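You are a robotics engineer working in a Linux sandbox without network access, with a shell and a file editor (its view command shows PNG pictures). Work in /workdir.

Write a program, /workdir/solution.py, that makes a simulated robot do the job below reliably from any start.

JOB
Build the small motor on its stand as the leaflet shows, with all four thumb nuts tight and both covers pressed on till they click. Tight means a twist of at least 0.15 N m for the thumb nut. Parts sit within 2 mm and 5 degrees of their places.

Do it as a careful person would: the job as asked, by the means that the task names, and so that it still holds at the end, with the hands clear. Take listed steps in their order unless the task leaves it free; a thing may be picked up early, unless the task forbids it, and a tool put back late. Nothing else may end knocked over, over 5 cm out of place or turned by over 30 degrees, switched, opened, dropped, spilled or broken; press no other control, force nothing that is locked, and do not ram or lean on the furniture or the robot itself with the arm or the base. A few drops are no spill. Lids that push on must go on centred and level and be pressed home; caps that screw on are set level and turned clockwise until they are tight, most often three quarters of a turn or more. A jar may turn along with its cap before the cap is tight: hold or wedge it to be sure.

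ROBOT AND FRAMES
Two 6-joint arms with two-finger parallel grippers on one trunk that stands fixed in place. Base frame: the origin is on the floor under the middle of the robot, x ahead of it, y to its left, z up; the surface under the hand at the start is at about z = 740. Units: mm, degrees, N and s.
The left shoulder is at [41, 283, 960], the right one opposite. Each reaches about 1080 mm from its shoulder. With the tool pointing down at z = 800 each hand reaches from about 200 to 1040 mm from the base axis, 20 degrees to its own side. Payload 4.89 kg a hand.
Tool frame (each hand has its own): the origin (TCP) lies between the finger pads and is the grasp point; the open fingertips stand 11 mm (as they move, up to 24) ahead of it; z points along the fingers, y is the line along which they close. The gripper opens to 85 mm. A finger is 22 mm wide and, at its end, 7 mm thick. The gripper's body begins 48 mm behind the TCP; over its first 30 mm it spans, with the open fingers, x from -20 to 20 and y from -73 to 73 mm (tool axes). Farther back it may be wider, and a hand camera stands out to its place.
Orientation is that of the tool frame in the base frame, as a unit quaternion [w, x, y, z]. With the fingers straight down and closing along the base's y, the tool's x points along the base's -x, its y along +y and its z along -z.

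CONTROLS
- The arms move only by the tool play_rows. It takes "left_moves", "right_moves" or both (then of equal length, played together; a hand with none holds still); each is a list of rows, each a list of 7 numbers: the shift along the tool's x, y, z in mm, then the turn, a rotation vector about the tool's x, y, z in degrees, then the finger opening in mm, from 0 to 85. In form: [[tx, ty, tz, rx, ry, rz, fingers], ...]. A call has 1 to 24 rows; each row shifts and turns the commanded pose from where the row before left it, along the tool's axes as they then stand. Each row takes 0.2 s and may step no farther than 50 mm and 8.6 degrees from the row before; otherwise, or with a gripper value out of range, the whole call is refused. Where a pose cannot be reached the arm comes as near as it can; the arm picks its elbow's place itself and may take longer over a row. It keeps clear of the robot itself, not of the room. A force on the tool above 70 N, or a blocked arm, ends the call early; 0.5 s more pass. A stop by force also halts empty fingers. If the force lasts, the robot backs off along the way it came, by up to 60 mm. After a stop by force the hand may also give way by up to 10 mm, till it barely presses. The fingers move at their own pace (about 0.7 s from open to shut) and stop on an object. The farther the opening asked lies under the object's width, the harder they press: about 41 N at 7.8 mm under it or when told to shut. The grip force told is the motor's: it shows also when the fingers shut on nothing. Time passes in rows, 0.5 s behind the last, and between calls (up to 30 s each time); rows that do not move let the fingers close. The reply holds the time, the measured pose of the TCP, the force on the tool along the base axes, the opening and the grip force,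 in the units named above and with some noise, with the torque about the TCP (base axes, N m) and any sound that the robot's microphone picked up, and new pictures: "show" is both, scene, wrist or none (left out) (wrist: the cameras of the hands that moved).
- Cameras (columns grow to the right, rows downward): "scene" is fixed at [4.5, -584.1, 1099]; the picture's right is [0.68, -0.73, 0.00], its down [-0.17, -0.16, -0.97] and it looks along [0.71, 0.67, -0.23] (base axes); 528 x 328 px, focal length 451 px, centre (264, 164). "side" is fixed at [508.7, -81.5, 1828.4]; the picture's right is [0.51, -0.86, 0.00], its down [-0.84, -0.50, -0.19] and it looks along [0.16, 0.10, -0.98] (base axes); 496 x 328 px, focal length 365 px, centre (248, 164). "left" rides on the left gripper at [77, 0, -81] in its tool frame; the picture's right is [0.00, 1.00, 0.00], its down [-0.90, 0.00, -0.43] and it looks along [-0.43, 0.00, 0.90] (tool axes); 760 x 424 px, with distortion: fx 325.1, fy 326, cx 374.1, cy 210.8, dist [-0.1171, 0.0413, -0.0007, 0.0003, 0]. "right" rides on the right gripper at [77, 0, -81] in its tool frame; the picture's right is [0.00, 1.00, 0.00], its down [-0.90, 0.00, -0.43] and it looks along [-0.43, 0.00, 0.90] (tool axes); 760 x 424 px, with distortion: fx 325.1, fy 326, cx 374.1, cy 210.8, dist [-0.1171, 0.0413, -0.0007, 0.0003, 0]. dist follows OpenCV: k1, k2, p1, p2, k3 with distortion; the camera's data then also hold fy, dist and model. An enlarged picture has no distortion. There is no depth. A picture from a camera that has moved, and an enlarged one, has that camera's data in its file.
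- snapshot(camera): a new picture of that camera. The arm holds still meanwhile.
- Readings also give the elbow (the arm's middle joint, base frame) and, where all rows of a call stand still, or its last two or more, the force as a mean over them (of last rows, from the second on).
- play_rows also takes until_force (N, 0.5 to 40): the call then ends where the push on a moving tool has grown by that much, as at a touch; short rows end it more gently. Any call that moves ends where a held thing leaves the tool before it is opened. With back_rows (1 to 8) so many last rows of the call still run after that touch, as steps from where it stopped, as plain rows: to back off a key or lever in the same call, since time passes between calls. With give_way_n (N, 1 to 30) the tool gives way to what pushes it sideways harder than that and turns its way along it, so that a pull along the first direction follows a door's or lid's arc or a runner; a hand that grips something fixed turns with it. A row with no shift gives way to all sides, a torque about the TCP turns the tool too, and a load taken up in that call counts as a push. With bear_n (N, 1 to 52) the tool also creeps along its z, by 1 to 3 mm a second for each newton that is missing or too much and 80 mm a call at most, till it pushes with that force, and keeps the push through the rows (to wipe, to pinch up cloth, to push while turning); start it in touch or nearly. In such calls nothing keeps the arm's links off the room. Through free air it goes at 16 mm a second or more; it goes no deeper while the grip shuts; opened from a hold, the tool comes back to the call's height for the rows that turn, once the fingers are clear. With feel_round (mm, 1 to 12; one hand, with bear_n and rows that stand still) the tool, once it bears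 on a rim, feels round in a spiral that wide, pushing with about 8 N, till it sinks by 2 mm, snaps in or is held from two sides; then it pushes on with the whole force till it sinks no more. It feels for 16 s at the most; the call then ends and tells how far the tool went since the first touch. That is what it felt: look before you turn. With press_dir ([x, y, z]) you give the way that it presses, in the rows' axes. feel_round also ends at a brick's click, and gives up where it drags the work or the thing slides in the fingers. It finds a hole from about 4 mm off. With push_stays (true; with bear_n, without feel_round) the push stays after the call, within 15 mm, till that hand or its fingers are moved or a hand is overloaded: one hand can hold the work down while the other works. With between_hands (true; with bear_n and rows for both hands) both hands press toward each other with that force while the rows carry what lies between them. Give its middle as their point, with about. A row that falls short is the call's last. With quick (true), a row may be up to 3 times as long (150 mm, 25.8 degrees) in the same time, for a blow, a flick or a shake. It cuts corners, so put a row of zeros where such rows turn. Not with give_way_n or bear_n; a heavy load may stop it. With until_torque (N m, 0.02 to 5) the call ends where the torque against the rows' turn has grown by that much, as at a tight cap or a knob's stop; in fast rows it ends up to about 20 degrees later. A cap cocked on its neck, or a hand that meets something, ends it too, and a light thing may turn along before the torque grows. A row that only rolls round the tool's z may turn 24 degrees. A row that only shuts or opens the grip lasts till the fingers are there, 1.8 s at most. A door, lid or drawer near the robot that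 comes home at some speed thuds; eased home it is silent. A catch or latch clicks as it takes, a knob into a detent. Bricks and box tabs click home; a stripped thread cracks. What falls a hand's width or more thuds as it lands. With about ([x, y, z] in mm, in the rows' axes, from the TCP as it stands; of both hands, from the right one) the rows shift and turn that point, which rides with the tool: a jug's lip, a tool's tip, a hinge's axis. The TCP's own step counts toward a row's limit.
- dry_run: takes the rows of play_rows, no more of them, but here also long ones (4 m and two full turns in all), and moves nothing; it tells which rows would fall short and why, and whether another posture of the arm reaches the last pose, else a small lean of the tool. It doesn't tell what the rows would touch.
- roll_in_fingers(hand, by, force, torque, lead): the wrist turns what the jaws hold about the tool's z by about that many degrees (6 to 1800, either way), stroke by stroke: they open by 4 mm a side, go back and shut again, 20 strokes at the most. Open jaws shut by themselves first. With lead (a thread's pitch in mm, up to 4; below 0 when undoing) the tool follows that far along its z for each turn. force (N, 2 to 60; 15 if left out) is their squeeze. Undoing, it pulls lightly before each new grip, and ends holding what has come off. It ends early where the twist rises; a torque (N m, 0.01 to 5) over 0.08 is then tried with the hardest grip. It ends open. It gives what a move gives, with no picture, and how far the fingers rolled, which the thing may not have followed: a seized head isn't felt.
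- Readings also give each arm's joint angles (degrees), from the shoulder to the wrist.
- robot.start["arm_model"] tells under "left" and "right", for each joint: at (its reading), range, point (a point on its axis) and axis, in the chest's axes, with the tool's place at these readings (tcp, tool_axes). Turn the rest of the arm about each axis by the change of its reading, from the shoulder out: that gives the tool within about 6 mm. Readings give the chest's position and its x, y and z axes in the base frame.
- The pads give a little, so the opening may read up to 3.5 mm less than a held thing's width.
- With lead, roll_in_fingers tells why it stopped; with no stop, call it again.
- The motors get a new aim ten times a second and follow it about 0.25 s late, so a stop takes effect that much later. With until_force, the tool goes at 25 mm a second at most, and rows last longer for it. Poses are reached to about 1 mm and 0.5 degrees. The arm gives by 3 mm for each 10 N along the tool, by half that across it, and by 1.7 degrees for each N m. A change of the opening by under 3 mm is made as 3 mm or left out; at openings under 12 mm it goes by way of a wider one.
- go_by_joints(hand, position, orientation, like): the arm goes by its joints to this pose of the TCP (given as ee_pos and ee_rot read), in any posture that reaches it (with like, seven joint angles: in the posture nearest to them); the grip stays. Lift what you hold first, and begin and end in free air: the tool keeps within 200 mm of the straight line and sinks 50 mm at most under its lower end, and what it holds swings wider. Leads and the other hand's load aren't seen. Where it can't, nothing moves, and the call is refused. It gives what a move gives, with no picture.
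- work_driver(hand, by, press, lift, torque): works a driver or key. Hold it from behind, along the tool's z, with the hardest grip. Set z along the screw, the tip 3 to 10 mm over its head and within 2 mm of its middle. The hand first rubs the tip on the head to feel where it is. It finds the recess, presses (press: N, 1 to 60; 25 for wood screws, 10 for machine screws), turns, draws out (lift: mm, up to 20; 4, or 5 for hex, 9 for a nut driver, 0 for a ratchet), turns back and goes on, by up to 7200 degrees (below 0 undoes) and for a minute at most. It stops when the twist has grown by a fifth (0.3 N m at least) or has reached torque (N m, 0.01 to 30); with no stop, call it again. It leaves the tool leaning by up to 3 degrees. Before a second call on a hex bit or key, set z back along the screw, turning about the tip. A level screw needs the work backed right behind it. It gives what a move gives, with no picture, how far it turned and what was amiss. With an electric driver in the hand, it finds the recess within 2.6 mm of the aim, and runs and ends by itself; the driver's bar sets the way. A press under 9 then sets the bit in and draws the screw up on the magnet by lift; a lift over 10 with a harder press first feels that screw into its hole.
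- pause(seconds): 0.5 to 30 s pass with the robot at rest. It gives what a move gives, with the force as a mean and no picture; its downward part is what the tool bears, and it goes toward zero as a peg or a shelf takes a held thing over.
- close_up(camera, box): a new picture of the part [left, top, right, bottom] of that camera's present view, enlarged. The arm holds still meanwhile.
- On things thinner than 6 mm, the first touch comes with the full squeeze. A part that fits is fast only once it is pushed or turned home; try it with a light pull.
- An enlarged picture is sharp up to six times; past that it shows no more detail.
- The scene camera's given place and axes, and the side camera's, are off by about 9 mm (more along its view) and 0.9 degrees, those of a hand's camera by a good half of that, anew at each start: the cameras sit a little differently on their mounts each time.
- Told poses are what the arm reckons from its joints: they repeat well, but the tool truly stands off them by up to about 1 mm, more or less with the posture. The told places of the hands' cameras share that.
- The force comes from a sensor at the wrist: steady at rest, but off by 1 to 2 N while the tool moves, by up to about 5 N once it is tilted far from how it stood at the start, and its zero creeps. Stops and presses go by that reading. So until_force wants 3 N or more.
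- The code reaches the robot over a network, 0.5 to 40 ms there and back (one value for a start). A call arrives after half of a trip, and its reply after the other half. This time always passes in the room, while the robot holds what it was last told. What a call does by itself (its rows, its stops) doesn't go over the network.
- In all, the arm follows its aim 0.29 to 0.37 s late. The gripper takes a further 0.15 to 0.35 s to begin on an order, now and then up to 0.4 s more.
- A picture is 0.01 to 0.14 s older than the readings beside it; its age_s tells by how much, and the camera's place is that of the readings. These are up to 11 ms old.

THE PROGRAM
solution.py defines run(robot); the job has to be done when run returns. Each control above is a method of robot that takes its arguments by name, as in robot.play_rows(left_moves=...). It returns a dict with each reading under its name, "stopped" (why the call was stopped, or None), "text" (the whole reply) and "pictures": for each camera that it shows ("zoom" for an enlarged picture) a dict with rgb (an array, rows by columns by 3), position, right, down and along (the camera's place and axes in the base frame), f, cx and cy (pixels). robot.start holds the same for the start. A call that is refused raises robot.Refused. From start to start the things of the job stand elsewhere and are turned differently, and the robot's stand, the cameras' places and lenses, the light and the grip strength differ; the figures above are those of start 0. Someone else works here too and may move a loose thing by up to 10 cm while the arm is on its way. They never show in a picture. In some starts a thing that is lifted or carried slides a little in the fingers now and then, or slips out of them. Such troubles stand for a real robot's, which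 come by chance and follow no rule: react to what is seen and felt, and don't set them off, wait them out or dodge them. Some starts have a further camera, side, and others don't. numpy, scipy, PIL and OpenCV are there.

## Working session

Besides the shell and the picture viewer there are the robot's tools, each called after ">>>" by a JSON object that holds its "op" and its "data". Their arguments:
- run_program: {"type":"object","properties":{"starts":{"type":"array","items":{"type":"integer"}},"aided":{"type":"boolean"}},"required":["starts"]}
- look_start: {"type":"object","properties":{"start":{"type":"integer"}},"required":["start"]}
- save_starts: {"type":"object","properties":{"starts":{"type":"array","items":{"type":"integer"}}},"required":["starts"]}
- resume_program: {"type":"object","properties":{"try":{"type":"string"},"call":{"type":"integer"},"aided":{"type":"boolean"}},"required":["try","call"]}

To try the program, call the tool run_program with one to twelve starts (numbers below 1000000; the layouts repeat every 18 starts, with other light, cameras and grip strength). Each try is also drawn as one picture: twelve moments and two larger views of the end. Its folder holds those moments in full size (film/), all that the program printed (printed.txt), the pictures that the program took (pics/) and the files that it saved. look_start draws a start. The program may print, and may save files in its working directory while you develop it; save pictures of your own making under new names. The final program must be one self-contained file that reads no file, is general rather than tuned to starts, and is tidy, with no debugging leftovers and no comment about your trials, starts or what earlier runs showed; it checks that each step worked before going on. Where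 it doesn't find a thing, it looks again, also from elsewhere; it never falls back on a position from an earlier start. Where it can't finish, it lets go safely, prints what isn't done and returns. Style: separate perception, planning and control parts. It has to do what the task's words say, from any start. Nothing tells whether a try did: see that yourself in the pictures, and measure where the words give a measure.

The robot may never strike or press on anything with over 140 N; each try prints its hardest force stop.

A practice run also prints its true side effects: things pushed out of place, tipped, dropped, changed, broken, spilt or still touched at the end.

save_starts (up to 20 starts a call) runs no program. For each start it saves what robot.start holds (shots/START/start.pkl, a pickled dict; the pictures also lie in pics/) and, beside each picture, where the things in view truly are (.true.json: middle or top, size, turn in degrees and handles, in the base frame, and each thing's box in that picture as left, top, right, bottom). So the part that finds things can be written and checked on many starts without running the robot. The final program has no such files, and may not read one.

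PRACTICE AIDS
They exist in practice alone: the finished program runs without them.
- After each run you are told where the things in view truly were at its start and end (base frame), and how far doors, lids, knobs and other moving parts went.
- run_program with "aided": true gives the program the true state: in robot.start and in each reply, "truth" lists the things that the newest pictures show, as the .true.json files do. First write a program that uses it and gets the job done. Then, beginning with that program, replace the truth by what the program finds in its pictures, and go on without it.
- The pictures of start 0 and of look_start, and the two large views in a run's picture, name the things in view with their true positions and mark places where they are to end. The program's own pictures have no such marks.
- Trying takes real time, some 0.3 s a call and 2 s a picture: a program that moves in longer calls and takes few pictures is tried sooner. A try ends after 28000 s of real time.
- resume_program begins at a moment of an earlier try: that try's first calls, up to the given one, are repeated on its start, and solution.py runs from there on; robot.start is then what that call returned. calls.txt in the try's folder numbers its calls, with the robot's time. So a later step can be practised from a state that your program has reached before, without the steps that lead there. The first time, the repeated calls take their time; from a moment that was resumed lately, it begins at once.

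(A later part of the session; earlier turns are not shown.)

```bash
cd /workdir; ls dev dev/src runs; wc -l dev/src/*
```

```text
dev:
base.py
build.py
cal0.py
cal1.py
cal2.py
cal_left.pkl
dbg.py
dbg0.py
dims.py
dims2.py
fingers.pkl
leaflets.pkl
lib.py
map_013_start2.pkl
map_016_start1.pkl
map_016_start10.pkl
map_016_start13.pkl
map_016_start3.pkl
map_016_start5.pkl
mont.py
old
pm.py
src
stands.py
t_cap.py
t_col.py
t_det.py
t_ik.py
t_lf.py
t_mod.py
t_mod2.py
t_mod3.py
t_p2.py
t_plan.py
t_post.py
t_sv.py
t_sv2.py
t_sv3.py
t_v.py
truth.py
x1.py
x2.py
x3.py

dev/src:
10_geometry.py
20_models.py
30_vision.py
35_detect.py
40_planning.py
50_control.py
60_job.py

runs:
002_start0
003_start0
004_start0
005_start0
006_start0
007_start10
007_start3
008_start0
009_start0
010_start0
011_start0
012_start0
013_start1
013_start2
014_start1
015_start1
016_start1
016_start10
016_start13
016_start3
016_start5
017_start10
  203 dev/src/10_geometry.py
  164 dev/src/20_models.py
  209 dev/src/30_vision.py
  233 dev/src/35_detect.py
  287 dev/src/40_planning.py
  109 dev/src/50_control.py
  329 dev/src/60_job.py
 1534 total
```

```bash
cd /workdir; cat dev/src/10_geometry.py dev/src/20_models.py
```

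```text
"""Builds the small motor on its stand, step by step as its leaflet shows.

Perception fits edge models of the parts to pictures of the hand cameras, planning picks the arm
and the grip for each part, and control moves the arms and feels each part home.
Units: mm, degrees, N, in the robot's base frame unless said otherwise.
"""
import copy
import functools
import itertools
from dataclasses import dataclass

import cv2
import numpy as np
from scipy import ndimage
from scipy.spatial.transform import Rotation

# =================================================================================================
# Geometry
# =================================================================================================

UP = np.array([0.0, 0.0, 1.0])
TABLE_Z = 740.0


def vec(*values):
    return np.array(values, float)


def turn(x=0.0, y=0.0, z=0.0):
    """The rotation matrix of a rotation vector given in degrees."""
    return cv2.Rodrigues(np.radians(vec(x, y, z)))[0]


def turn_vector(R):
    return np.degrees(Rotation.from_matrix(R).as_rotvec())


def wrap(angle, period=360.0):
    return (angle + period / 2) % period - period / 2


def unit(v):
    return v / np.maximum(np.linalg.norm(v, axis=-1, keepdims=True), 1e-9)


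class Pose:
    """A frame: its origin p and its axes, the columns of R."""

    def __init__(self, p=(0, 0, 0), R=None):
        self.p = np.array(p, float)
        self.R = np.eye(3) if R is None else R

    def __matmul__(self, other):
        return Pose(self.apply(other.p), self.R @ other.R)

    def apply(self, points):
        return np.asarray(points, float) @ self.R.T + self.p

    def local(self, points):
        return (np.asarray(points, float) - self.p) @ self.R

    def inverse(self):
        return Pose(-self.p @ self.R, self.R.T)

    def shifted(self, shift):
        return Pose(self.p + shift, self.R)

    def raised(self, height):
        return self.shifted(UP * height)

    def nudged(self, step):
        """Shifted by step[:3] and turned by step[3:] about its origin, along the parent's axes."""
        return Pose(self.p + step[:3], turn(*step[3:6]) @ self.R)

    @property
    def yaw(self):
        return float(np.degrees(np.arctan2(self.R[1, 0], self.R[0, 0])))

    @property
    def tilt(self):
        return float(np.degrees(np.arccos(np.clip(self.R[2, 2], -1, 1))))


def upright(p, yaw=0.0):
    return Pose(p, turn(z=yaw))


def hand_down(yaw=0.0, lean=0.0):
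    """Tool axes with the fingers down, the camera looking toward yaw and the tips leant that way."""
    return turn(z=yaw) @ turn(y=180.0 - lean)


def hand_yaw(R):
    return float(np.degrees(np.arctan2(-R[0, 1], R[1, 1])))


def fingertip(opening):
    """How far the fingertips stand ahead of the TCP; the linkage swings them out as they shut."""
    return np.sqrt(57.5 ** 2 - (opening / 2 - 5.5) ** 2) - 33.0


# =================================================================================================
# Shapes: solids that know their own edges and what they hide
# =================================================================================================

def ring(radius, z, at=(0, 0), arc=(0, 360)):
    """Points and tangents along a level circle."""
    count = int(np.clip(radius * 5, 28, 110) * (arc[1] - arc[0]) / 360) + 1
    a = np.radians(arc[0] + (arc[1] - arc[0]) * (np.arange(count) + 0.5) / count)
    c, s = np.cos(a), np.sin(a)
    return np.column_stack([at[0] + radius * c, at[1] + radius * s, z + 0 * a, -s, c, 0 * a])


def line(a, b, spacing=1.5):
    """Points and tangents along a straight edge."""
    a, b = vec(*a), vec(*b)
    count = max(3, int(np.linalg.norm(b - a) / spacing))
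    t = (np.arange(count)[:, None] + 0.5) / count
    return np.hstack([a + t * (b - a), np.tile(unit(b - a), (count, 1))])


def frame(half_x, half_y, z, at=(0, 0), corner=0.0, spacing=1.5):
    """Points and tangents round a level rectangle, with rounded corners if they are large."""
    x, y, edges = half_x - corner, half_y - corner, []
    for s in (-1, 1):
        edges.append(line((at[0] - x, at[1] + s * half_y, z), (at[0] + x, at[1] + s * half_y, z), spacing))
        edges.append(line((at[0] + s * half_x, at[1] - y, z), (at[0] + s * half_x, at[1] + y, z), spacing))
    if corner > 3:
        for k, (sx, sy) in enumerate([(1, 1), (-1, 1), (-1, -1), (1, -1)]):
            edges.append(ring(corner, z, (at[0] + sx * x, at[1] + sy * y), (90 * k, 90 * k + 90)))
    return np.vstack(edges)


def prism_distance(across, z, low, high):
    """Signed distance to an upright prism, given the signed distance to its section."""
    along = np.maximum(low - z, z - high)
    return np.hypot(np.maximum(across, 0), np.maximum(along, 0)) + np.minimum(np.maximum(across, along), 0)


@dataclass
class Tube:
    """An upright cylinder, perhaps bored; with outline, its two sides count as edges."""
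    radius: float
    low: float
    high: float
    bore: float = 0.0
    at: tuple = (0.0, 0.0)
    outline: bool = False

    def distance(self, p):
        r = np.hypot(p[..., 0] - self.at[0], p[..., 1] - self.at[1])
        across = np.maximum(r - self.radius, self.bore - r) if self.bore else r - self.radius
        return prism_distance(across, p[..., 2], self.low, self.high)

    def hull(self):
        return np.vstack([ring(self.radius, z, self.at)[::2, :3] for z in (self.low, self.high)])

    def sides(self, eye):
        d = eye[:2] - self.at
        if not self.outline or np.hypot(*d) < self.radius + 8:
            return []
        toward, half = np.arctan2(d[1], d[0]), np.arccos(self.radius / np.hypot(*d))
        feet = [self.at + self.radius * vec(np.cos(a), np.sin(a)) for a in (toward - half, toward + half)]
        spacing = max(0.6, (self.high - self.low) / 24)
        return [line((*f, self.low + 0.8), (*f, self.high - 0.8), spacing) for f in feet]


@dataclass
class Block:
    """An upright box, its upright edges rounded by corner."""
    half_x: float
    half_y: float
    low: float
    high: float
    at: tuple = (0.0, 0.0)
    corner: float = 0.0

    def distance(self, p):
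        dx = np.abs(p[..., 0] - self.at[0]) - self.half_x + self.corner
        dy = np.abs(p[..., 1] - self.at[1]) - self.half_y + self.corner
        across = np.hypot(np.maximum(dx, 0), np.maximum(dy, 0)) + np.minimum(np.maximum(dx, dy), 0)
        return prism_distance(across - self.corner, p[..., 2], self.low, self.high)

    def hull(self):
        return np.array(list(itertools.product((self.at[0] - self.half_x, self.at[0] + self.half_x),
                                               (self.at[1] - self.half_y, self.at[1] + self.half_y),
                                               (self.low, self.high))), float)

    def sides(self, eye):
        return []


class Shape:
    """Edges to look for in a picture, and the solids that may hide them or stand in the way."""

    def __init__(self, edges=(), solids=()):
        self.edges, self.solids = list(edges), list(solids)

    def samples(self, eye):
        return np.vstack(self.edges + [e for solid in self.solids for e in solid.sides(eye)])

    def distance(self, points):
        return np.min([solid.distance(points) for solid in self.solids], axis=0)

# =================================================================================================
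# Models of the parts, the fixtures and the hand. A part's origin is the middle of its foot.
# =================================================================================================

MAT, BLACK, GREY, GOLD, RED, BLUE, GREEN, UNKNOWN = range(8)


def annulus(inner, outer, z):
    """Points spread over a level ring or disc."""
    return np.vstack([ring(r, z)[::3, :3] for r in np.linspace(inner, outer, 3)])


def panel(half_x, half_y, z, at=(0, 0)):
    """Points spread over a level rectangle."""
    return np.array([(at[0] + x, at[1] + y, z) for x in np.linspace(-half_x, half_x, 7)
                     for y in np.linspace(-half_y, half_y, 7)])


def wall(radius, low, high):
    """Points spread over the side of a cylinder."""
    return np.vstack([ring(radius, z)[::3, :3] for z in np.linspace(low, high, 3)])


def surround(half_x, half_y=None):
    """Points on the bench round a part."""
    return (ring(half_x, 0)[::2] if half_y is None else frame(half_x, half_y, 0, spacing=5))[:, :3]


def box_shape(half_x, half_y, height, more=()):
    posts = [line((x, y, 1), (x, y, height - 1)) for x in (-half_x + 0.15, half_x - 0.15)
             for y in (-half_y + 0.15, half_y - 0.15)]
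    rims = [frame(half_x - 0.1, half_y - 0.1, z, corner=0.8, spacing=0.8) for z in (0.2, height - 0.2)]
    return Shape(rims + posts + list(more), [Block(half_x, half_y, 0, height)])


@dataclass(eq=False)
class Kind:
    """A kind of part: how it looks and how it is held."""
    name: str
    count: int
    shape: Shape
    height: float
    radius: float  # of the circle that holds its footprint
    patches: list  # (points, colours, least share of the points that show one of the colours)
    widths: tuple  # between the pads, for a grip along its x and along its y; one value if round
    depth: float  # how far below its top the fingertips go where there is room
    period: float = 0.0  # the turn after which its outline repeats; 0 if round


RODS = [(35.0, 35.0), (35.0, -35.0), (-35.0, -35.0), (-35.0, 35.0)]
SCREWS = [(x, y) for x in (-6, 0, 6) for y in (-4, 4)]

BLOCK = Kind("terminal block", 1, box_shape(10, 9, 24, [ring(2, 24.6, at)[::2] for at in SCREWS]), 24.8, 13.5,
             [(frame(8.7, 7.7, 24)[:, :3], (GREEN,), 0.45),
              (np.array([(*at, 24.6) for at in SCREWS]), (GREY, MAT), 0.3), (surround(15, 14), (MAT,), 0.5)],
             (20.0, 18.0), 17.0, 180.0)
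CAPACITOR = Kind("capacitor", 1, box_shape(13, 9, 26), 26.0, 16.0,
                 [(panel(11, 7, 26), (GOLD,), 0.9), (frame(13.2, 9.2, 22, spacing=3)[:, :3], (GOLD,), 0.0),
                  (surround(18, 14), (MAT,), 0.5)], (26.0, 18.0), 17.0, 180.0)
LID = Kind("terminal box lid", 1, box_shape(29.6, 14.3, 26), 26.0, 33.0,
           [(panel(27, 12, 26), (GREY,), 0.9), (surround(35, 20), (MAT,), 0.6)], (59.2, 28.6), 16.0, 180.0)
BEARING = Kind("bearing", 2,
               Shape([ring(13.25, 9.6), ring(8.5, 9.6), ring(6.75, 10), ring(15.3, 10), ring(16, 9.2),
                      ring(16, 0.7)], [Tube(16, 0, 9.6, 6.1)]), 10.0, 16.0,
               [(annulus(10, 12, 10), (RED,), 0.6), (annulus(1, 4, 10), (BLACK, MAT, GREY), 0.6),
                (surround(22), (MAT,), 0.5)], (32.0,), 8.0)
STATOR = Kind("stator", 1,
              Shape([ring(37, 62.7), ring(39.7, 63), ring(20.4, 46)],
                    [Tube(41, 0, 60, 37.2), Tube(39.8, 0, 62.8, 37.2), Tube(37, 0, 46, 20.5), Tube(33, 46, 57, 24)]),
              64.0, 42.0,
              [(ring(38, 62.8)[:, :3], (BLUE,), 0.4), (annulus(26, 30, 58), (RED, GOLD, GREY, BLACK), 0.7),
               (surround(50), (MAT,), 0.5)], (82.5,), 24.0)
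ROTOR = Kind("rotor", 1,
             Shape([ring(3.9, 132), ring(5, 130.8), ring(5.9, 114.4), ring(8.5, 94.2), ring(16.5, 82.1),
                    ring(20, 76), ring(19.9, 45)],
                   [Tube(5, 114, 131, outline=True), Tube(6, 94, 114, outline=True),
                    Tube(8.6, 82, 94, outline=True), Tube(16.5, 38, 82), Tube(20, 45, 76, outline=True),
                    Tube(6, 0, 38, outline=True)]), 132.0, 20.0,
             [(annulus(10.5, 15.5, 82.3), (GREY,), 0.7), (wall(20.3, 50, 72), (BLACK, GREY, MAT), 0.0),
              (ring(24, 77)[::2, :3], (MAT,), 0.5), (annulus(1, 3, 132), (GREY, BLACK), 0.5)], (10.0,), 15.0)
SHIELD = Kind("rear end shield", 1,
              Shape([frame(44, 44, 11, corner=8, spacing=2), frame(44, 44, 3, corner=8, spacing=3),
                     ring(6.8, 21.6), ring(19.9, 23), ring(20.6, 22)] + [ring(2.7, 11, at) for at in RODS],
                    [Block(44, 44, 3, 11, corner=8), Tube(20.6, 11, 22.5, 6.9)]), 23.0, 59.0,
              [(frame(39, 39, 11, corner=14, spacing=4)[:, :3], (GREY,), 0.85), (annulus(10, 18, 23), (GREY,), 0.8),
               (annulus(0.5, 3, 22), (BLACK, MAT), 0.3), (surround(51, 51), (MAT,), 0.6)], (41.0, 41.0), 10.0, 90.0)
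SLEEVE = Kind("spacer sleeve", 4,
              Shape([ring(6.1, 12), ring(6.45, 11.5), ring(2.85, 11.2), ring(6.45, 0.4)],
                    [Tube(6.45, 0, 11.7, 2.9, outline=True)]), 12.0, 6.5,
              [(annulus(1, 4.5, 12), (BLACK,), 0.8), (wall(6.6, 4, 9), (BLACK,), 0.0),
               (surround(11.5), (MAT,), 0.7)], (12.9,), 9.0)
NUT = Kind("thumb nut", 4,
           Shape([ring(2.85, 9.1), ring(3.55, 10), ring(10.2, 10), ring(10.7, 9.3), ring(10.7, 0.5)],
                 [Tube(10.7, 0, 9.6, 2.9, outline=True)]), 10.0, 11.0,
           [(annulus(5, 9, 10), (GOLD,), 0.8), (surround(15.5), (MAT,), 0.7)], (21.4,), 8.0)
WHEEL = Kind("encoder wheel", 1,
             Shape([ring(5.05, 13.4), ring(8.4, 14), ring(9, 13.3), ring(16.9, 1.5), ring(9, 1.5)],
                   [Tube(9, 1.5, 13.6, 5.1, outline=True), Tube(17, 0, 1.5, 5.1)]), 14.0, 17.0,
             [(annulus(6.3, 7.7, 14), (GOLD,), 0.6), (annulus(11, 15.5, 1.5), (GREY, BLACK), 0.6),
              (surround(22), (MAT,), 0.5)], (18.0,), 10.0)
COVER = Kind("encoder cover", 1,
             Shape([ring(21.9, 36.3), ring(23.45, 34.8), ring(23.45, 0.6)], [Tube(23.45, 0.5, 35, outline=True)]),
             36.0, 23.5,
             [(annulus(4, 20, 36), (BLACK, GREY), 0.85), (wall(23.7, 6, 30), (BLACK,), 0.0),
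              (surround(30), (MAT,), 0.6)],
             (46.9,), 19.0)
KINDS = [STATOR, SHIELD, ROTOR, COVER, LID, CAPACITOR, BEARING, WHEEL, BLOCK, NUT, SLEEVE]

# The stand's origin is the middle of the front end shield's upper face; the terminal box lies toward -x.
STAND_HEIGHT = 44.4
BOX_X = -72.1
ROD_TOP = 96.0
ROD_SOLIDS = [Tube(2.5, 0, ROD_TOP - 1.5, at=at, outline=True) for at in RODS]
STAND = Shape([frame(44, 44, 0, corner=8, spacing=2), ring(7.1, 0), ring(17.05, 7.5), ring(19.9, 7.4),
               ring(35.4, 2.5)] + [ring(1.6, ROD_TOP - 0.2, at) for at in RODS],
              [Block(44, 44, -8, 0, corner=8), Tube(20, 0, 7.4, 16.5), Block(12, 27.4, 0, 8.7, (BOX_X, 0)),
               Block(15, 30, -8, 0, (BOX_X, 0)), Block(51, 51, -STAND_HEIGHT, -3),
               Block(97, 71, -STAND_HEIGHT, -33, (-30, 0))] + ROD_SOLIDS)
STAND_PATCHES = [(annulus(22, 40, 0), (GREY,), 0.8), (panel(7, 22, 8, (BOX_X, 0)), (BLACK,), 0.6),
                 (np.vstack([panel(1, 8, -3, (47.5 * s, 38 * t)) for s in (-1, 1) for t in (-1, 1)]
                            + [panel(8, 1, -3, (38 * s, 47.5 * t)) for s in (-1, 1) for t in (-1, 1)]),
                  (RED, GOLD), 0.4)]

POST = Kind("rotor rest", 1,
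            Shape([ring(6, 43.3), ring(16, 43.3), frame(30, 30, 3)], [Tube(16, 0, 43, 6), Block(30, 30, 0, 3)]),
            43.3, 43.0,
            [(annulus(8.5, 14, 43.3), (GREY,), 0.8), (frame(25, 25, 3, spacing=4)[:, :3], (GREY,), 0.8),
             (annulus(0.5, 3, 43.3), (BLACK, MAT), 0.3), (surround(36, 36), (MAT,), 0.5)], (32.0,), 0.0, 90.0)

# The leaflet is a tent; its origin is the middle of the foot of its front, which leans back along +x.
LEAFLET_FRONT = Pose(R=turn(y=30.0))
LEAFLET_SHEET = Shape([], [Block(3, 217, -5, 312, (3, 0))])
LEAFLET_FLOOR = Shape([], [Block(150, 217, 0, 8, (160, 0))])
LEAFLET_PATCHES = [
    (LEAFLET_FRONT.apply([(0, y, 4) for y in range(-205, 206, 10)]), (GREY,), 0.6),
    (LEAFLET_FRONT.apply([(0, y, z) for y in (-208, 208) for z in range(10, 120, 8)]), (GREY,), 0.6),
    (LEAFLET_FRONT.apply([(0, y, z) for y in range(-200, 201, 25) for z in (20, 45, 70)]), (GREY,), 0.5),
    (np.array([(-7.0, y, 0) for y in range(-225, 226, 10)]), (MAT,), 0.6),
    (np.array([(x, y, 0.0) for x in (0, 4, 8, 12) for y in (-230, -224, 224, 230)]), (MAT,), 0.0)]

CAMERA_MOUNT = Pose((77.0, 0.0, -81.0), turn(y=-25.5) @ turn(z=90.0))  # in the tool frame, as told


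def hand_solids(opening):
    """The gripper's pads, finger links, body and camera, in the tool frame."""
    half, tip, solids = opening / 2, fingertip(opening), []
    for s in (-1, 1):
        solids += [Block(11, 3.75, tip - 37.5, tip, (0, s * (half + 3.75))),
                   Block(8, 4, tip - 38, tip - 7, (0, s * (half + 11))),
                   Block(14, 15, tip - 58, tip - 37, (0, s * (half + 17)))]
    reach = max(half + 32, 62)
    return solids + [Block(20, max(half + 14, 22), -70, tip - 39), Block(14, reach, -100, tip - 52),
                     Block(20, 43, -100, -66), Tube(39, -150, -92), Block(14, 20, -115, -80, (-40, 0)),
                     Block(17, 16, -108, -73, (79, 0)), Block(18, 12, -118, -92, (50, 0))]


def pad_shape(opening):
    """The bright side faces of the two pads, as the hand's own camera sees them."""
    half, tip, edges = opening / 2, fingertip(opening), []
    for s in (-1, 1):
        edges += [line((11, s * (half + y), tip - 34), (11, s * (half + y), tip - 6), 1.0) for y in (1.55, 6.8)]
        edges += [line((11, s * (half + 2), tip - z), (11, s * (half + 6.4), tip - z), 0.4) for z in (2.25, 36.3)]
    return Shape(edges, [Block(1, 1, -1, 0)])
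```

```bash
cd /workdir; cat dev/src/30_vision.py dev/src/35_detect.py
```

```text
# =================================================================================================
# Perception: pictures and edge fitting
# =================================================================================================

class View:
    """One picture with its camera. The camera's told pose is put right by the mount's offset."""

    def __init__(self, picture, mount=None):
        self.rgb = picture["rgb"]
        axes = np.column_stack([picture["right"], picture["down"], picture["along"]])
        self.told = Pose(picture["position"], Rotation.from_matrix(axes).as_matrix())
        self.pose = self.told @ (mount or Pose())
        self.focal = vec(picture["f"], picture.get("fy", picture["f"]))
        self.centre = vec(picture["cx"], picture["cy"]) - 0.5
        self.dist = picture.get("dist")
        self.screens = []  # (shape, pose) of what else stands in the picture
        self._levels = {}

    def project(self, points, pose=None):
        q = (pose or self.pose).local(points)
        xy = q[..., :2] / np.maximum(q[..., 2:], 1.0)
        if self.dist is not None:
            r2 = np.minimum((xy * xy).sum(-1, keepdims=True), 4.0)
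            xy = xy * (1 + r2 * (self.dist[0] + r2 * self.dist[1]))
        return xy * self.focal + self.centre

    def rays(self, pixels):
        xy = bent = (np.asarray(pixels, float) - self.centre) / self.focal
        for _ in range(8 if self.dist is not None else 0):
            r2 = (xy * xy).sum(-1, keepdims=True)
            xy = bent / (1 + r2 * (self.dist[0] + r2 * self.dist[1]))
        return np.concatenate([xy, np.ones_like(xy[..., :1])], -1) @ self.pose.R.T

    def on_level(self, pixels, z):
        rays = self.rays(pixels)
        return self.pose.p + rays * (z - self.pose.p[2]) / np.minimum(rays[..., 2:], -1e-3)

    def shows(self, pixels, border=2):
        height, width = self.rgb.shape[:2]
        return ((pixels > border) & (pixels < (width - 1 - border, height - 1 - border))).all(-1)

    def scale(self, point):
        """Pixels per mm at a point."""
        return self.focal[0] / max(self.pose.local(point)[2], 20.0)

    def tones(self, blur):
        """The picture in tones that weigh dark and bright edges alike, blurred by so many pixels."""
        blur = round(max(blur, 0.7) * 2) / 2
        if blur not in self._levels:
            self._levels[blur] = cv2.GaussianBlur(np.sqrt(self.rgb.astype(np.float32) + 6), (0, 0), blur)
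        return self._levels[blur]


def read_pixels(image, pixels):
    flat = pixels.reshape(-1, 2).astype(np.float32)
    padded = np.resize(flat, (-(-len(flat) // 512) * 512, 2)).reshape(-1, 512, 2)
    values = cv2.remap(image, padded, None, cv2.INTER_LINEAR, borderMode=cv2.BORDER_REPLICATE)
    return values.reshape(-1, *image.shape[2:])[:len(flat)].reshape(*pixels.shape[:-1], *image.shape[2:])


RAY_STEPS = np.concatenate([np.arange(0.5, 8, 0.7), np.arange(8, 150, 2.5)])


def unhidden(view, points, screens, margin):
    rays = points[:, None] + unit(view.pose.p - points)[:, None] * RAY_STEPS[:, None]
    before_camera = RAY_STEPS < np.linalg.norm(view.pose.p - points, axis=1)[:, None] - 25
    hidden = np.zeros(len(points), bool)
    for shape, pose in screens:
        hidden |= ((shape.distance(pose.local(rays)) < margin) & before_camera).any(1)
    return ~hidden


def edges_in_view(view, shape, pose):
    """The shape's edge points that the view can see, in the shape's frame, with their normals in the picture."""
    samples = shape.samples(pose.local(view.pose.p))
    points = pose.apply(samples[:, :3])
    pixels = view.project(points)
    along = view.project(pose.apply(samples[:, :3] + 0.1 * samples[:, 3:])) - pixels
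    keep = view.shows(pixels, 4) & (np.linalg.norm(along, axis=1) > 0.025 * view.scale(pose.p))
    keep[keep] = unhidden(view, points[keep], [(shape, pose)], -0.35)
    keep[keep] = unhidden(view, points[keep], view.screens, -0.1)
    return samples[keep, :3], unit(along[keep])[:, ::-1] * (1, -1)


EDGE_LEVEL = 0.55  # the step in tone that counts as half an edge


def edge_scores(view, points, normals, poses, blur):
    """For each pose, how well the picture's edges lie along the given ones, from 0 to 1."""
    sigma = max(blur * view.scale(poses[0].p), 1.0)
    image = view.tones(sigma)
    stride = max(1, len(points) // 260)
    points, normals = points[::stride], normals[::stride]
    pixels = view.project(np.stack([pose.apply(points) for pose in poses]))

    def step(direction):
        change = read_pixels(image, pixels + direction * sigma) - read_pixels(image, pixels - direction * sigma)
        return np.sqrt(np.einsum("...k,...k", change, change))

    strength = np.maximum(step(normals) - step(normals[:, ::-1] * (1, -1)), 0)
    return (strength / (strength + EDGE_LEVEL) * view.shows(pixels)).mean(1)


def search(view, shape, guess, reach, step, yaws=(0.0,), axes=None):
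    """The pose near guess, on a grid of level shifts and turns, whose edges match the picture best."""
    axes = np.eye(3)[:2] if axes is None else axes
    grid = np.arange(-np.ceil(reach / step), np.ceil(reach / step) + 1) * step
    shifts = [vec(a, b) @ axes for a in grid for b in grid if np.hypot(a, b) <= reach + step / 2]
    best = (0.0, guess)
    for yaw in yaws:
        turned = guess.nudged(vec(0, 0, 0, 0, 0, yaw))
        points, normals = edges_in_view(view, shape, turned)
        if len(points) >= 12:
            poses = [turned.shifted(shift) for shift in shifts]
            scores = edge_scores(view, points, normals, poses, 0.55 * step)
            best = max(best, (scores.max(), poses[scores.argmax()]), key=lambda found: found[0])
    return best[1], best[0]


def nearest_edges(view, pixels, normals, window):
    """Along each normal, the offset in pixels of the likeliest edge within the window, and its weight."""
    sigma = max(window / 5, 0.9)
    spacing = sigma / 2
    count = int(window / spacing) + 3
    offsets = np.arange(-count, count + 1) * spacing
    across = pixels[:, None] + normals[:, None] * offsets[:, None]
    aside = normals[:, None, ::-1] * (1, -1) * max(1.5, sigma)
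    profile = sum(read_pixels(view.tones(sigma), across + k * aside) for k in (-1, 0, 1)) / 3
    strength = np.linalg.norm(profile[:, 2:] - profile[:, :-2], axis=2) * 2
    before, middle, after = strength[:, :-2], strength[:, 1:-1], strength[:, 2:]
    offsets = offsets[2:-2]
    merit = middle * (middle >= before) * (middle > after) * np.exp(-0.5 * (offsets / (0.6 * window)) ** 2)
    rows, k = np.arange(len(pixels)), merit.argmax(1)
    a, b, c = before[rows, k], middle[rows, k], after[rows, k]
    found = offsets[k] + spacing * np.clip(0.5 * (a - c) / np.minimum(a - 2 * b + c, -1e-6), -0.5, 0.5)
    return found, (merit[rows, k] > 0) * b * b / (b * b + EDGE_LEVEL ** 2)


@dataclass
class Fit:
    values: np.ndarray
    support: float  # the share of the visible edges that were found in their place
    count: int
    pose: Pose = None


def fit_edges(scene, spread, windows):
    """Finds the values for which scene(values), a list of (view, camera pose, shape, pose), matches the pictures.

    spread is how far each value may be expected from zero; windows are the search widths in mm.
    """
    spread = np.asarray(spread, float)
    values, free = np.zeros(len(spread)), np.flatnonzero(spread)
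    support, count = 0.0, 0
    for window in windows:
        matches = []
        for view, camera, shape, pose in scene(values):
            view.pose = camera
            points, normals = edges_in_view(view, shape, pose)
            if len(points) == 0:
                return Fit(values, 0.0, 0)
            pixels, scale = view.project(pose.apply(points)), view.scale(pose.p)
            offsets, weights = nearest_edges(view, pixels, normals, max(window * scale, 2.0))
            matches.append((points, normals, pixels + normals * offsets[:, None], weights, scale))

        def misses(x):
            return np.concatenate([((view.project(pose.apply(points), camera) - found) * normals).sum(1) / scale
                                   for (view, camera, _, pose), (points, normals, found, _, scale)
                                   in zip(scene(x), matches)])

        weights = np.concatenate([m[3] for m in matches])
        grain = np.concatenate([np.full(len(m[0]), max(window / 4, 0.45 / m[4])) for m in matches])
        miss = misses(values)
        slope = np.column_stack([(misses(values + 0.01 * np.eye(len(values))[k]) - miss) * 100 for k in free])
        change = np.zeros(len(free))
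        for _ in range(5):
            w = weights / (1 + ((miss + slope @ change) / grain) ** 2) / (3 * grain) ** 2
            change = -np.linalg.solve((slope.T * w) @ slope + np.diag(spread[free] ** -2),
                                      slope.T @ (w * miss) + values[free] / spread[free] ** 2)
        values[free] += change
        support = float(np.mean((weights > 0.25) & (np.abs(miss + slope @ change) < 2 * grain)))
        count = len(miss)
    for view, camera, _, _ in scene(values):
        view.pose = camera
    return Fit(values, support, count)


FINE = (1.2, 0.8, 0.5, 0.5)


def fit_pose(views, shape, guess, spread, windows=FINE):
    """Refines a pose; spread gives the doubt in x, y, z and in the turns about them (0 holds one fixed)."""
    fit = fit_edges(lambda x: [(v, v.pose, shape, guess.nudged(x)) for v in views], spread, windows)
    fit.pose = guess.nudged(fit.values)
    return fit


def fit_mount(pads):
    """The hand camera's true pose against its told one, from (view, shape) of the hand's own pads."""
    view, shape = pads[0]
    view.pose = view.told
    found = [search(view, shape, view.tool.shifted(view.pose.R[:, 2] * depth), 10, 0.8, axes=view.pose.R.T[:2])
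             for depth in np.arange(-12, 12.1, 1.5)]
    rough = Pose(view.pose.R.T @ (view.tool.p - max(found, key=lambda f: f[1])[0].p))
    fit = fit_edges(lambda x: [(v, v.told @ rough.nudged(x), s, v.tool) for v, s in pads],
                    (2, 2, 2, 0.6, 0.6, 0.6), FINE)
    note("pads", rough.nudged(fit.values), fit.support)
    return rough.nudged(fit.values)

# =================================================================================================
# Perception: finding things in wide pictures by their colours
# =================================================================================================

def colour_offsets(view):
    """Each pixel's red, blue and brightness against the green bench top, as logarithms."""
    rgb = cv2.GaussianBlur(view.rgb.astype(np.float32), (0, 0), 0.8) + 5
    log = np.log(rgb)
    red, blue, light = log[..., 0] - log[..., 1], log[..., 2] - log[..., 1], np.log(rgb.mean(2))
    bench = (red < -0.15) & (blue < -0.05) & (red + blue < -0.4) & (rgb[..., 1] > 45)
    if bench.sum() < 200:
        return red + 0.42, blue + 0.35, light - np.log(100.0)
    return [channel - np.median(channel[bench]) for channel in (red, blue, light)]


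def colour_map(view):
    """Sorts the pixels into the colours of the parts; what the view's screens cover is unknown."""
    red, blue, light = colour_offsets(view)
    glare = view.rgb[..., 0] > 222
    colours = np.full(red.shape, MAT, np.uint8)
    colours[((red + blue > 0.42) & (red > 0.17)) | glare] = GREY
    colours[(red < -0.17) & (blue < 0.1) & (red + blue < -0.25)] = GREEN
    colours[(light < -1.25) | ((light < -0.62) & (red + blue > 0.36))] = BLACK
    colours[((red > 0.36) & (red - blue > 0.62) & (light > -1.2)) | (glare & (red - blue > 0.3))] = GOLD
    colours[(red > 0.85) & (red + 1.2 * blue > 0.75) & (light > -1.2)] = RED
    colours[(blue > 0.6) & (blue - red > 0.6)] = BLUE
    for shape, pose in view.screens:
        for solid in shape.solids:
            paint(colours, view, pose.apply(solid.hull()), UNKNOWN)
    return colours


def paint(image, view, points, value, rim=2):
    """Fills the outline of a convex body, given by points of its hull."""
    depth = view.pose.local(points)[:, 2]
    if (depth > 20).sum() >= 3:
        pixels = np.clip(view.project(points[depth > 20]), -4000, 4000)
        hull = cv2.convexHull(np.round(pixels).astype(np.int32))
        cv2.fillConvexPoly(image, hull, value)
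        cv2.polylines(image, [hull], True, value, 2 * rim)


def colours_at(view, colours, points):
    pixels = view.project(points)
    index = np.clip(np.round(pixels).astype(int), 0, (colours.shape[1] - 1, colours.shape[0] - 1))
    return np.where(view.shows(pixels, 0), colours[index[..., 1], index[..., 0]], UNKNOWN)


def match_patches(view, colours, patches, shape, guess, reach, step, yaws=(0.0,)):
    """The pose near guess at which the patches show their colours best: (score, pose); 0 if none will do."""
    grid = np.arange(-reach, reach + step / 2, step)
    shifts = np.array([(a, b, 0) for a in grid for b in grid])
    best = (0.0, guess)
    for yaw in yaws:
        pose = guess.nudged(vec(0, 0, 0, 0, 0, yaw))
        total, allowed = np.zeros(len(shifts)), np.ones(len(shifts), bool)
        for points, wanted, least in patches:
            points = pose.apply(points)
            if shape is not None:
                points = points[unhidden(view, points, [(shape, pose)], -0.4)]
            found = colours_at(view, colours, points + shifts[:, None])
            known = (found != UNKNOWN).sum(1)
            share = np.isin(found, wanted).sum(1) / np.maximum(known, 1)
            seen = known >= max(1, 0.4 * len(points))
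            allowed &= (seen & (share >= least)) | (least == 0)
            total += np.where(seen, share, 0.7)
        scores = total * allowed / len(patches)
        top = scores >= scores.max() - 0.004
        if scores.max() > best[0]:
            best = (float(scores.max()), pose.shifted(shifts[top].mean(0)))
    return best


CELL = 2.0
BENCH_GRID = np.stack(np.meshgrid(np.arange(300.0, 1250.0, CELL), np.arange(-800.0, 900.0, CELL), 0.0,
                                  indexing="ij"), -1)[:, :, 0]


def grid_in_view(view):
    """The part of the bench's grid that the view may show."""
    shown = np.zeros(BENCH_GRID[::10, ::10].shape[:2], bool)
    for z in (TABLE_Z, TABLE_Z + 90):
        points = BENCH_GRID[::10, ::10] + UP * z
        shown |= view.shows(view.project(points), -20) & (view.pose.local(points)[..., 2] > 20)
    rows, columns = np.nonzero(shown) if shown.any() else ([0], [0])
    return BENCH_GRID[10 * min(rows):10 * max(rows) + 10, 10 * min(columns):10 * max(columns) + 10]


def bench_top(colours):
    """Marks the convex outline of the bench top in a picture."""
    bare = cv2.morphologyEx((colours == MAT).astype(np.uint8), cv2.MORPH_OPEN, np.ones((9, 9)))
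    _, labels, stats, _ = cv2.connectedComponentsWithStats(bare)
    large = 1 + np.flatnonzero(stats[1:, cv2.CC_STAT_AREA] > 0.03 * bare.size)
    points, top = cv2.findNonZero(np.isin(labels, large).astype(np.uint8)), np.zeros_like(bare)
    return top if points is None else cv2.fillConvexPoly(top, cv2.convexHull(points), 1)


def seeds(view, colours, patches, foot, limit=12):
    """Places on the bench at which a thing's level patches, taken as rings, show their colours."""
    grid, shares = grid_in_view(view), []
    for points, wanted, least in patches:
        radii = np.hypot(points[:, 0], points[:, 1])
        if least and np.ptp(points[:, 2]) < 1 and np.abs(points[:, :2].mean(0)).max() < 3:
            inner, outer = np.percentile(radii, (100, 100) if wanted == (MAT,) else (0, 60))
            size = int(outer / CELL) + 2
            distance = CELL * np.hypot(*np.mgrid[-size:size + 1, -size:size + 1])
            kernel = ((distance >= inner - 1) & (distance <= outer + 1)).astype(np.float32)
            found = colours_at(view, colours, grid + UP * (foot + points[0, 2]))
            shares.append(cv2.filter2D(np.isin(found, wanted).astype(np.float32), -1, kernel / kernel.sum()))
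    size = int(np.abs(patches[0][0][:, :2]).max() / CELL) + 2
    merit = cv2.GaussianBlur(shares[0] + np.mean(shares, 0), (0, 0), 0.6 + size / 8)
    peaks = (merit == cv2.dilate(merit, np.ones((size + 3, size + 3)))) & (shares[0] > 0.6 * patches[0][2])
    peaks &= ndimage.binary_erosion(colours_at(view, bench_top(colours), grid + UP * TABLE_Z) == 1, iterations=2)
    return grid[peaks][np.argsort(-merit[peaks])[:limit]] + UP * foot


@dataclass(eq=False)
class Part:
    kind: Kind
    pose: Pose
    score: float = 0.0


def hull(kind, pose):
    return pose.apply(np.vstack([solid.hull() for solid in kind.shape.solids]))


def silhouette(view, kind, pose):
    mask = np.zeros(view.rgb.shape[:2], np.uint8)
    for solid in kind.shape.solids:
        paint(mask, view, pose.apply(solid.hull()), 1)
    return mask > 0


def fit_on_bench(views, kind, guess, reach, swing=6.0):
    """Fits the edges of a part that stands on the bench, within reach mm and swing degrees of the guess."""
    step = max(1.2 / views[0].scale(guess.p), reach / 8, 0.5)
    yaws = np.arange(-swing, swing + 1, min(swing / 2, 80 * step / kind.radius)) if kind.period else (0.0,)
    pose = search(views[0], kind.shape, guess, reach, step, yaws)[0]
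    return fit_pose(views, kind.shape, pose, (2, 2, 0, 0, 0, 3 * bool(kind.period)), (2 * step, step, 0.6 * step, 0.5))


def detect(view, kinds=KINDS):
    """The loose parts that stand upright on the bench in this view."""
    colours, candidates, parts = colour_map(view), [], []
    for kind in kinds:
        yaws = np.arange(0.0, kind.period or 1.0, 10.0)
        reach, step = (4.0, 1.0) if kind.radius < 20 else (18.0 if kind is LID else 8.0, 2.0)
        for seed in seeds(view, colours, kind.patches, TABLE_Z):
            score, pose = match_patches(view, colours, kind.patches, kind.shape, upright(seed), reach, step, yaws)
            if score > 0.68 and view.shows(view.project(hull(kind, pose))).mean() > 0.85:
                boxy = kind in (BLOCK, CAPACITOR)
                fit = fit_on_bench([view], kind, pose, 11.0 if boxy else 4.0, 90.0 if boxy else 8.0)
                score = match_patches(view, colours, kind.patches, kind.shape, fit.pose, 1.0, 1.0)[0]
                candidates.append(Part(kind, fit.pose, score * fit.support))
    taken = np.zeros(colours.shape, bool)
    for part in sorted(candidates, key=lambda c: -c.score - c.kind.radius / 200):
        mask = silhouette(view, part.kind, part.pose)
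        if part.score > 0.45 and taken[mask].mean() < 0.5:
            taken |= mask
            parts.append(part)
    return parts


def has_gone(view, colours, part):
    """Whether the view shows bare bench where the part stood."""
    found = colours_at(view, colours, part.pose.apply(part.kind.patches[0][0]))
    return np.mean(found == MAT) > 0.7 and fit_on_bench([view], part.kind, part.pose, 3.0).support < 0.4


def find_stand(view):
    colours = colour_map(view)
    found = [match_patches(view, colours, STAND_PATCHES, None, upright(seed), 12, 2, np.arange(-24, 25, 4))
             for seed in seeds(view, colours, STAND_PATCHES, TABLE_Z + STAND_HEIGHT)]
    return max(found, key=lambda f: f[0], default=(0.0, None))


def find_leaflet(view, stand):
    """The leaflet stands somewhere behind the stand, facing the robot."""
    colours = colour_map(view)
    loose = [(points, wanted, 0.0) for points, wanted, _ in LEAFLET_PATCHES]
    guess = upright((*stand.apply((230, 0, 0))[:2], TABLE_Z), stand.yaw)
    _, rough = match_patches(view, colours, loose, None, guess, 162, 6, np.arange(-18, 19, 3))
    return match_patches(view, colours, LEAFLET_PATCHES, None, rough, 16, 2, np.arange(-3, 3.1, 0.5))


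# =================================================================================================
# Perception: close views of the motor and of a part in the hand
# =================================================================================================

def among(view, things):
    """The view, with these (shape, pose) standing in it as well."""
    other = copy.copy(view)
    other.screens = view.screens + list(things)
    return other


def fit_motor(view, fitted, guess, spread):
    """The stand's pose from the edges of the end shields; fitted are the seats that have their parts."""
    things = [(STAND, Pose())] + [(seat.kind.shape, seat.pose(Pose())) for seat in fitted]
    scene = []
    for shape, place in things:
        own = among(view, [(s, guess @ p) for s, p in things if p is not place])
        if shape in (STAND, SHIELD.shape) and len(edges_in_view(own, shape, guess @ place)[0]) > 20:
            scene.append((own, shape, place))
    if not scene:
        return Fit(np.zeros(6), 0.0, 0, guess)
    fit = fit_edges(lambda x: [(v, view.pose, shape, guess.nudged(x) @ place) for v, shape, place in scene],
                    spread, (3.0, 2.0) + FINE)
    fit.pose = guess.nudged(fit.values)
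    return fit


def fit_in_hand(view, kind, held, tip, spread):
    """Refines a part's pose in the tool frame; it turns about a point between the pads, tip mm ahead of the TCP."""
    pivot = Pose((0, 0, tip))
    fit = fit_edges(lambda x: [(view, view.pose, kind.shape, view.tool @ pivot.nudged(x) @ pivot.inverse() @ held)],
                    spread, (2.0,) + FINE)
    fit.pose = pivot.nudged(fit.values) @ pivot.inverse() @ held
    return fit


def search_in_hand(view, kind, held, tip):
    """A part's pose in the tool frame after it has slid or swung between the pads."""
    pivot, found = Pose((0, 0, tip)), []
    for swing in np.arange(-24, 25, min(6.0, 150 / kind.height)):
        guess = view.tool @ pivot.nudged(vec(0, 0, 0, 0, swing, 0)) @ pivot.inverse() @ held
        pose, score = search(view, kind.shape, guess, 10, 1.25, axes=view.tool.R.T[::2])
        found.append((score - abs(swing) / 2000, view.tool.inverse() @ pose))
    starts = [pose for _, pose in sorted(found, key=lambda f: -f[0])[:3]]
    fits = [fit_in_hand(view, kind, pose, tip, (1.5, 0.3, 1.5, 0.3, 3, 1.0 * bool(kind.period))) for pose in starts]
    return max(fits, key=lambda fit: fit.support)
```

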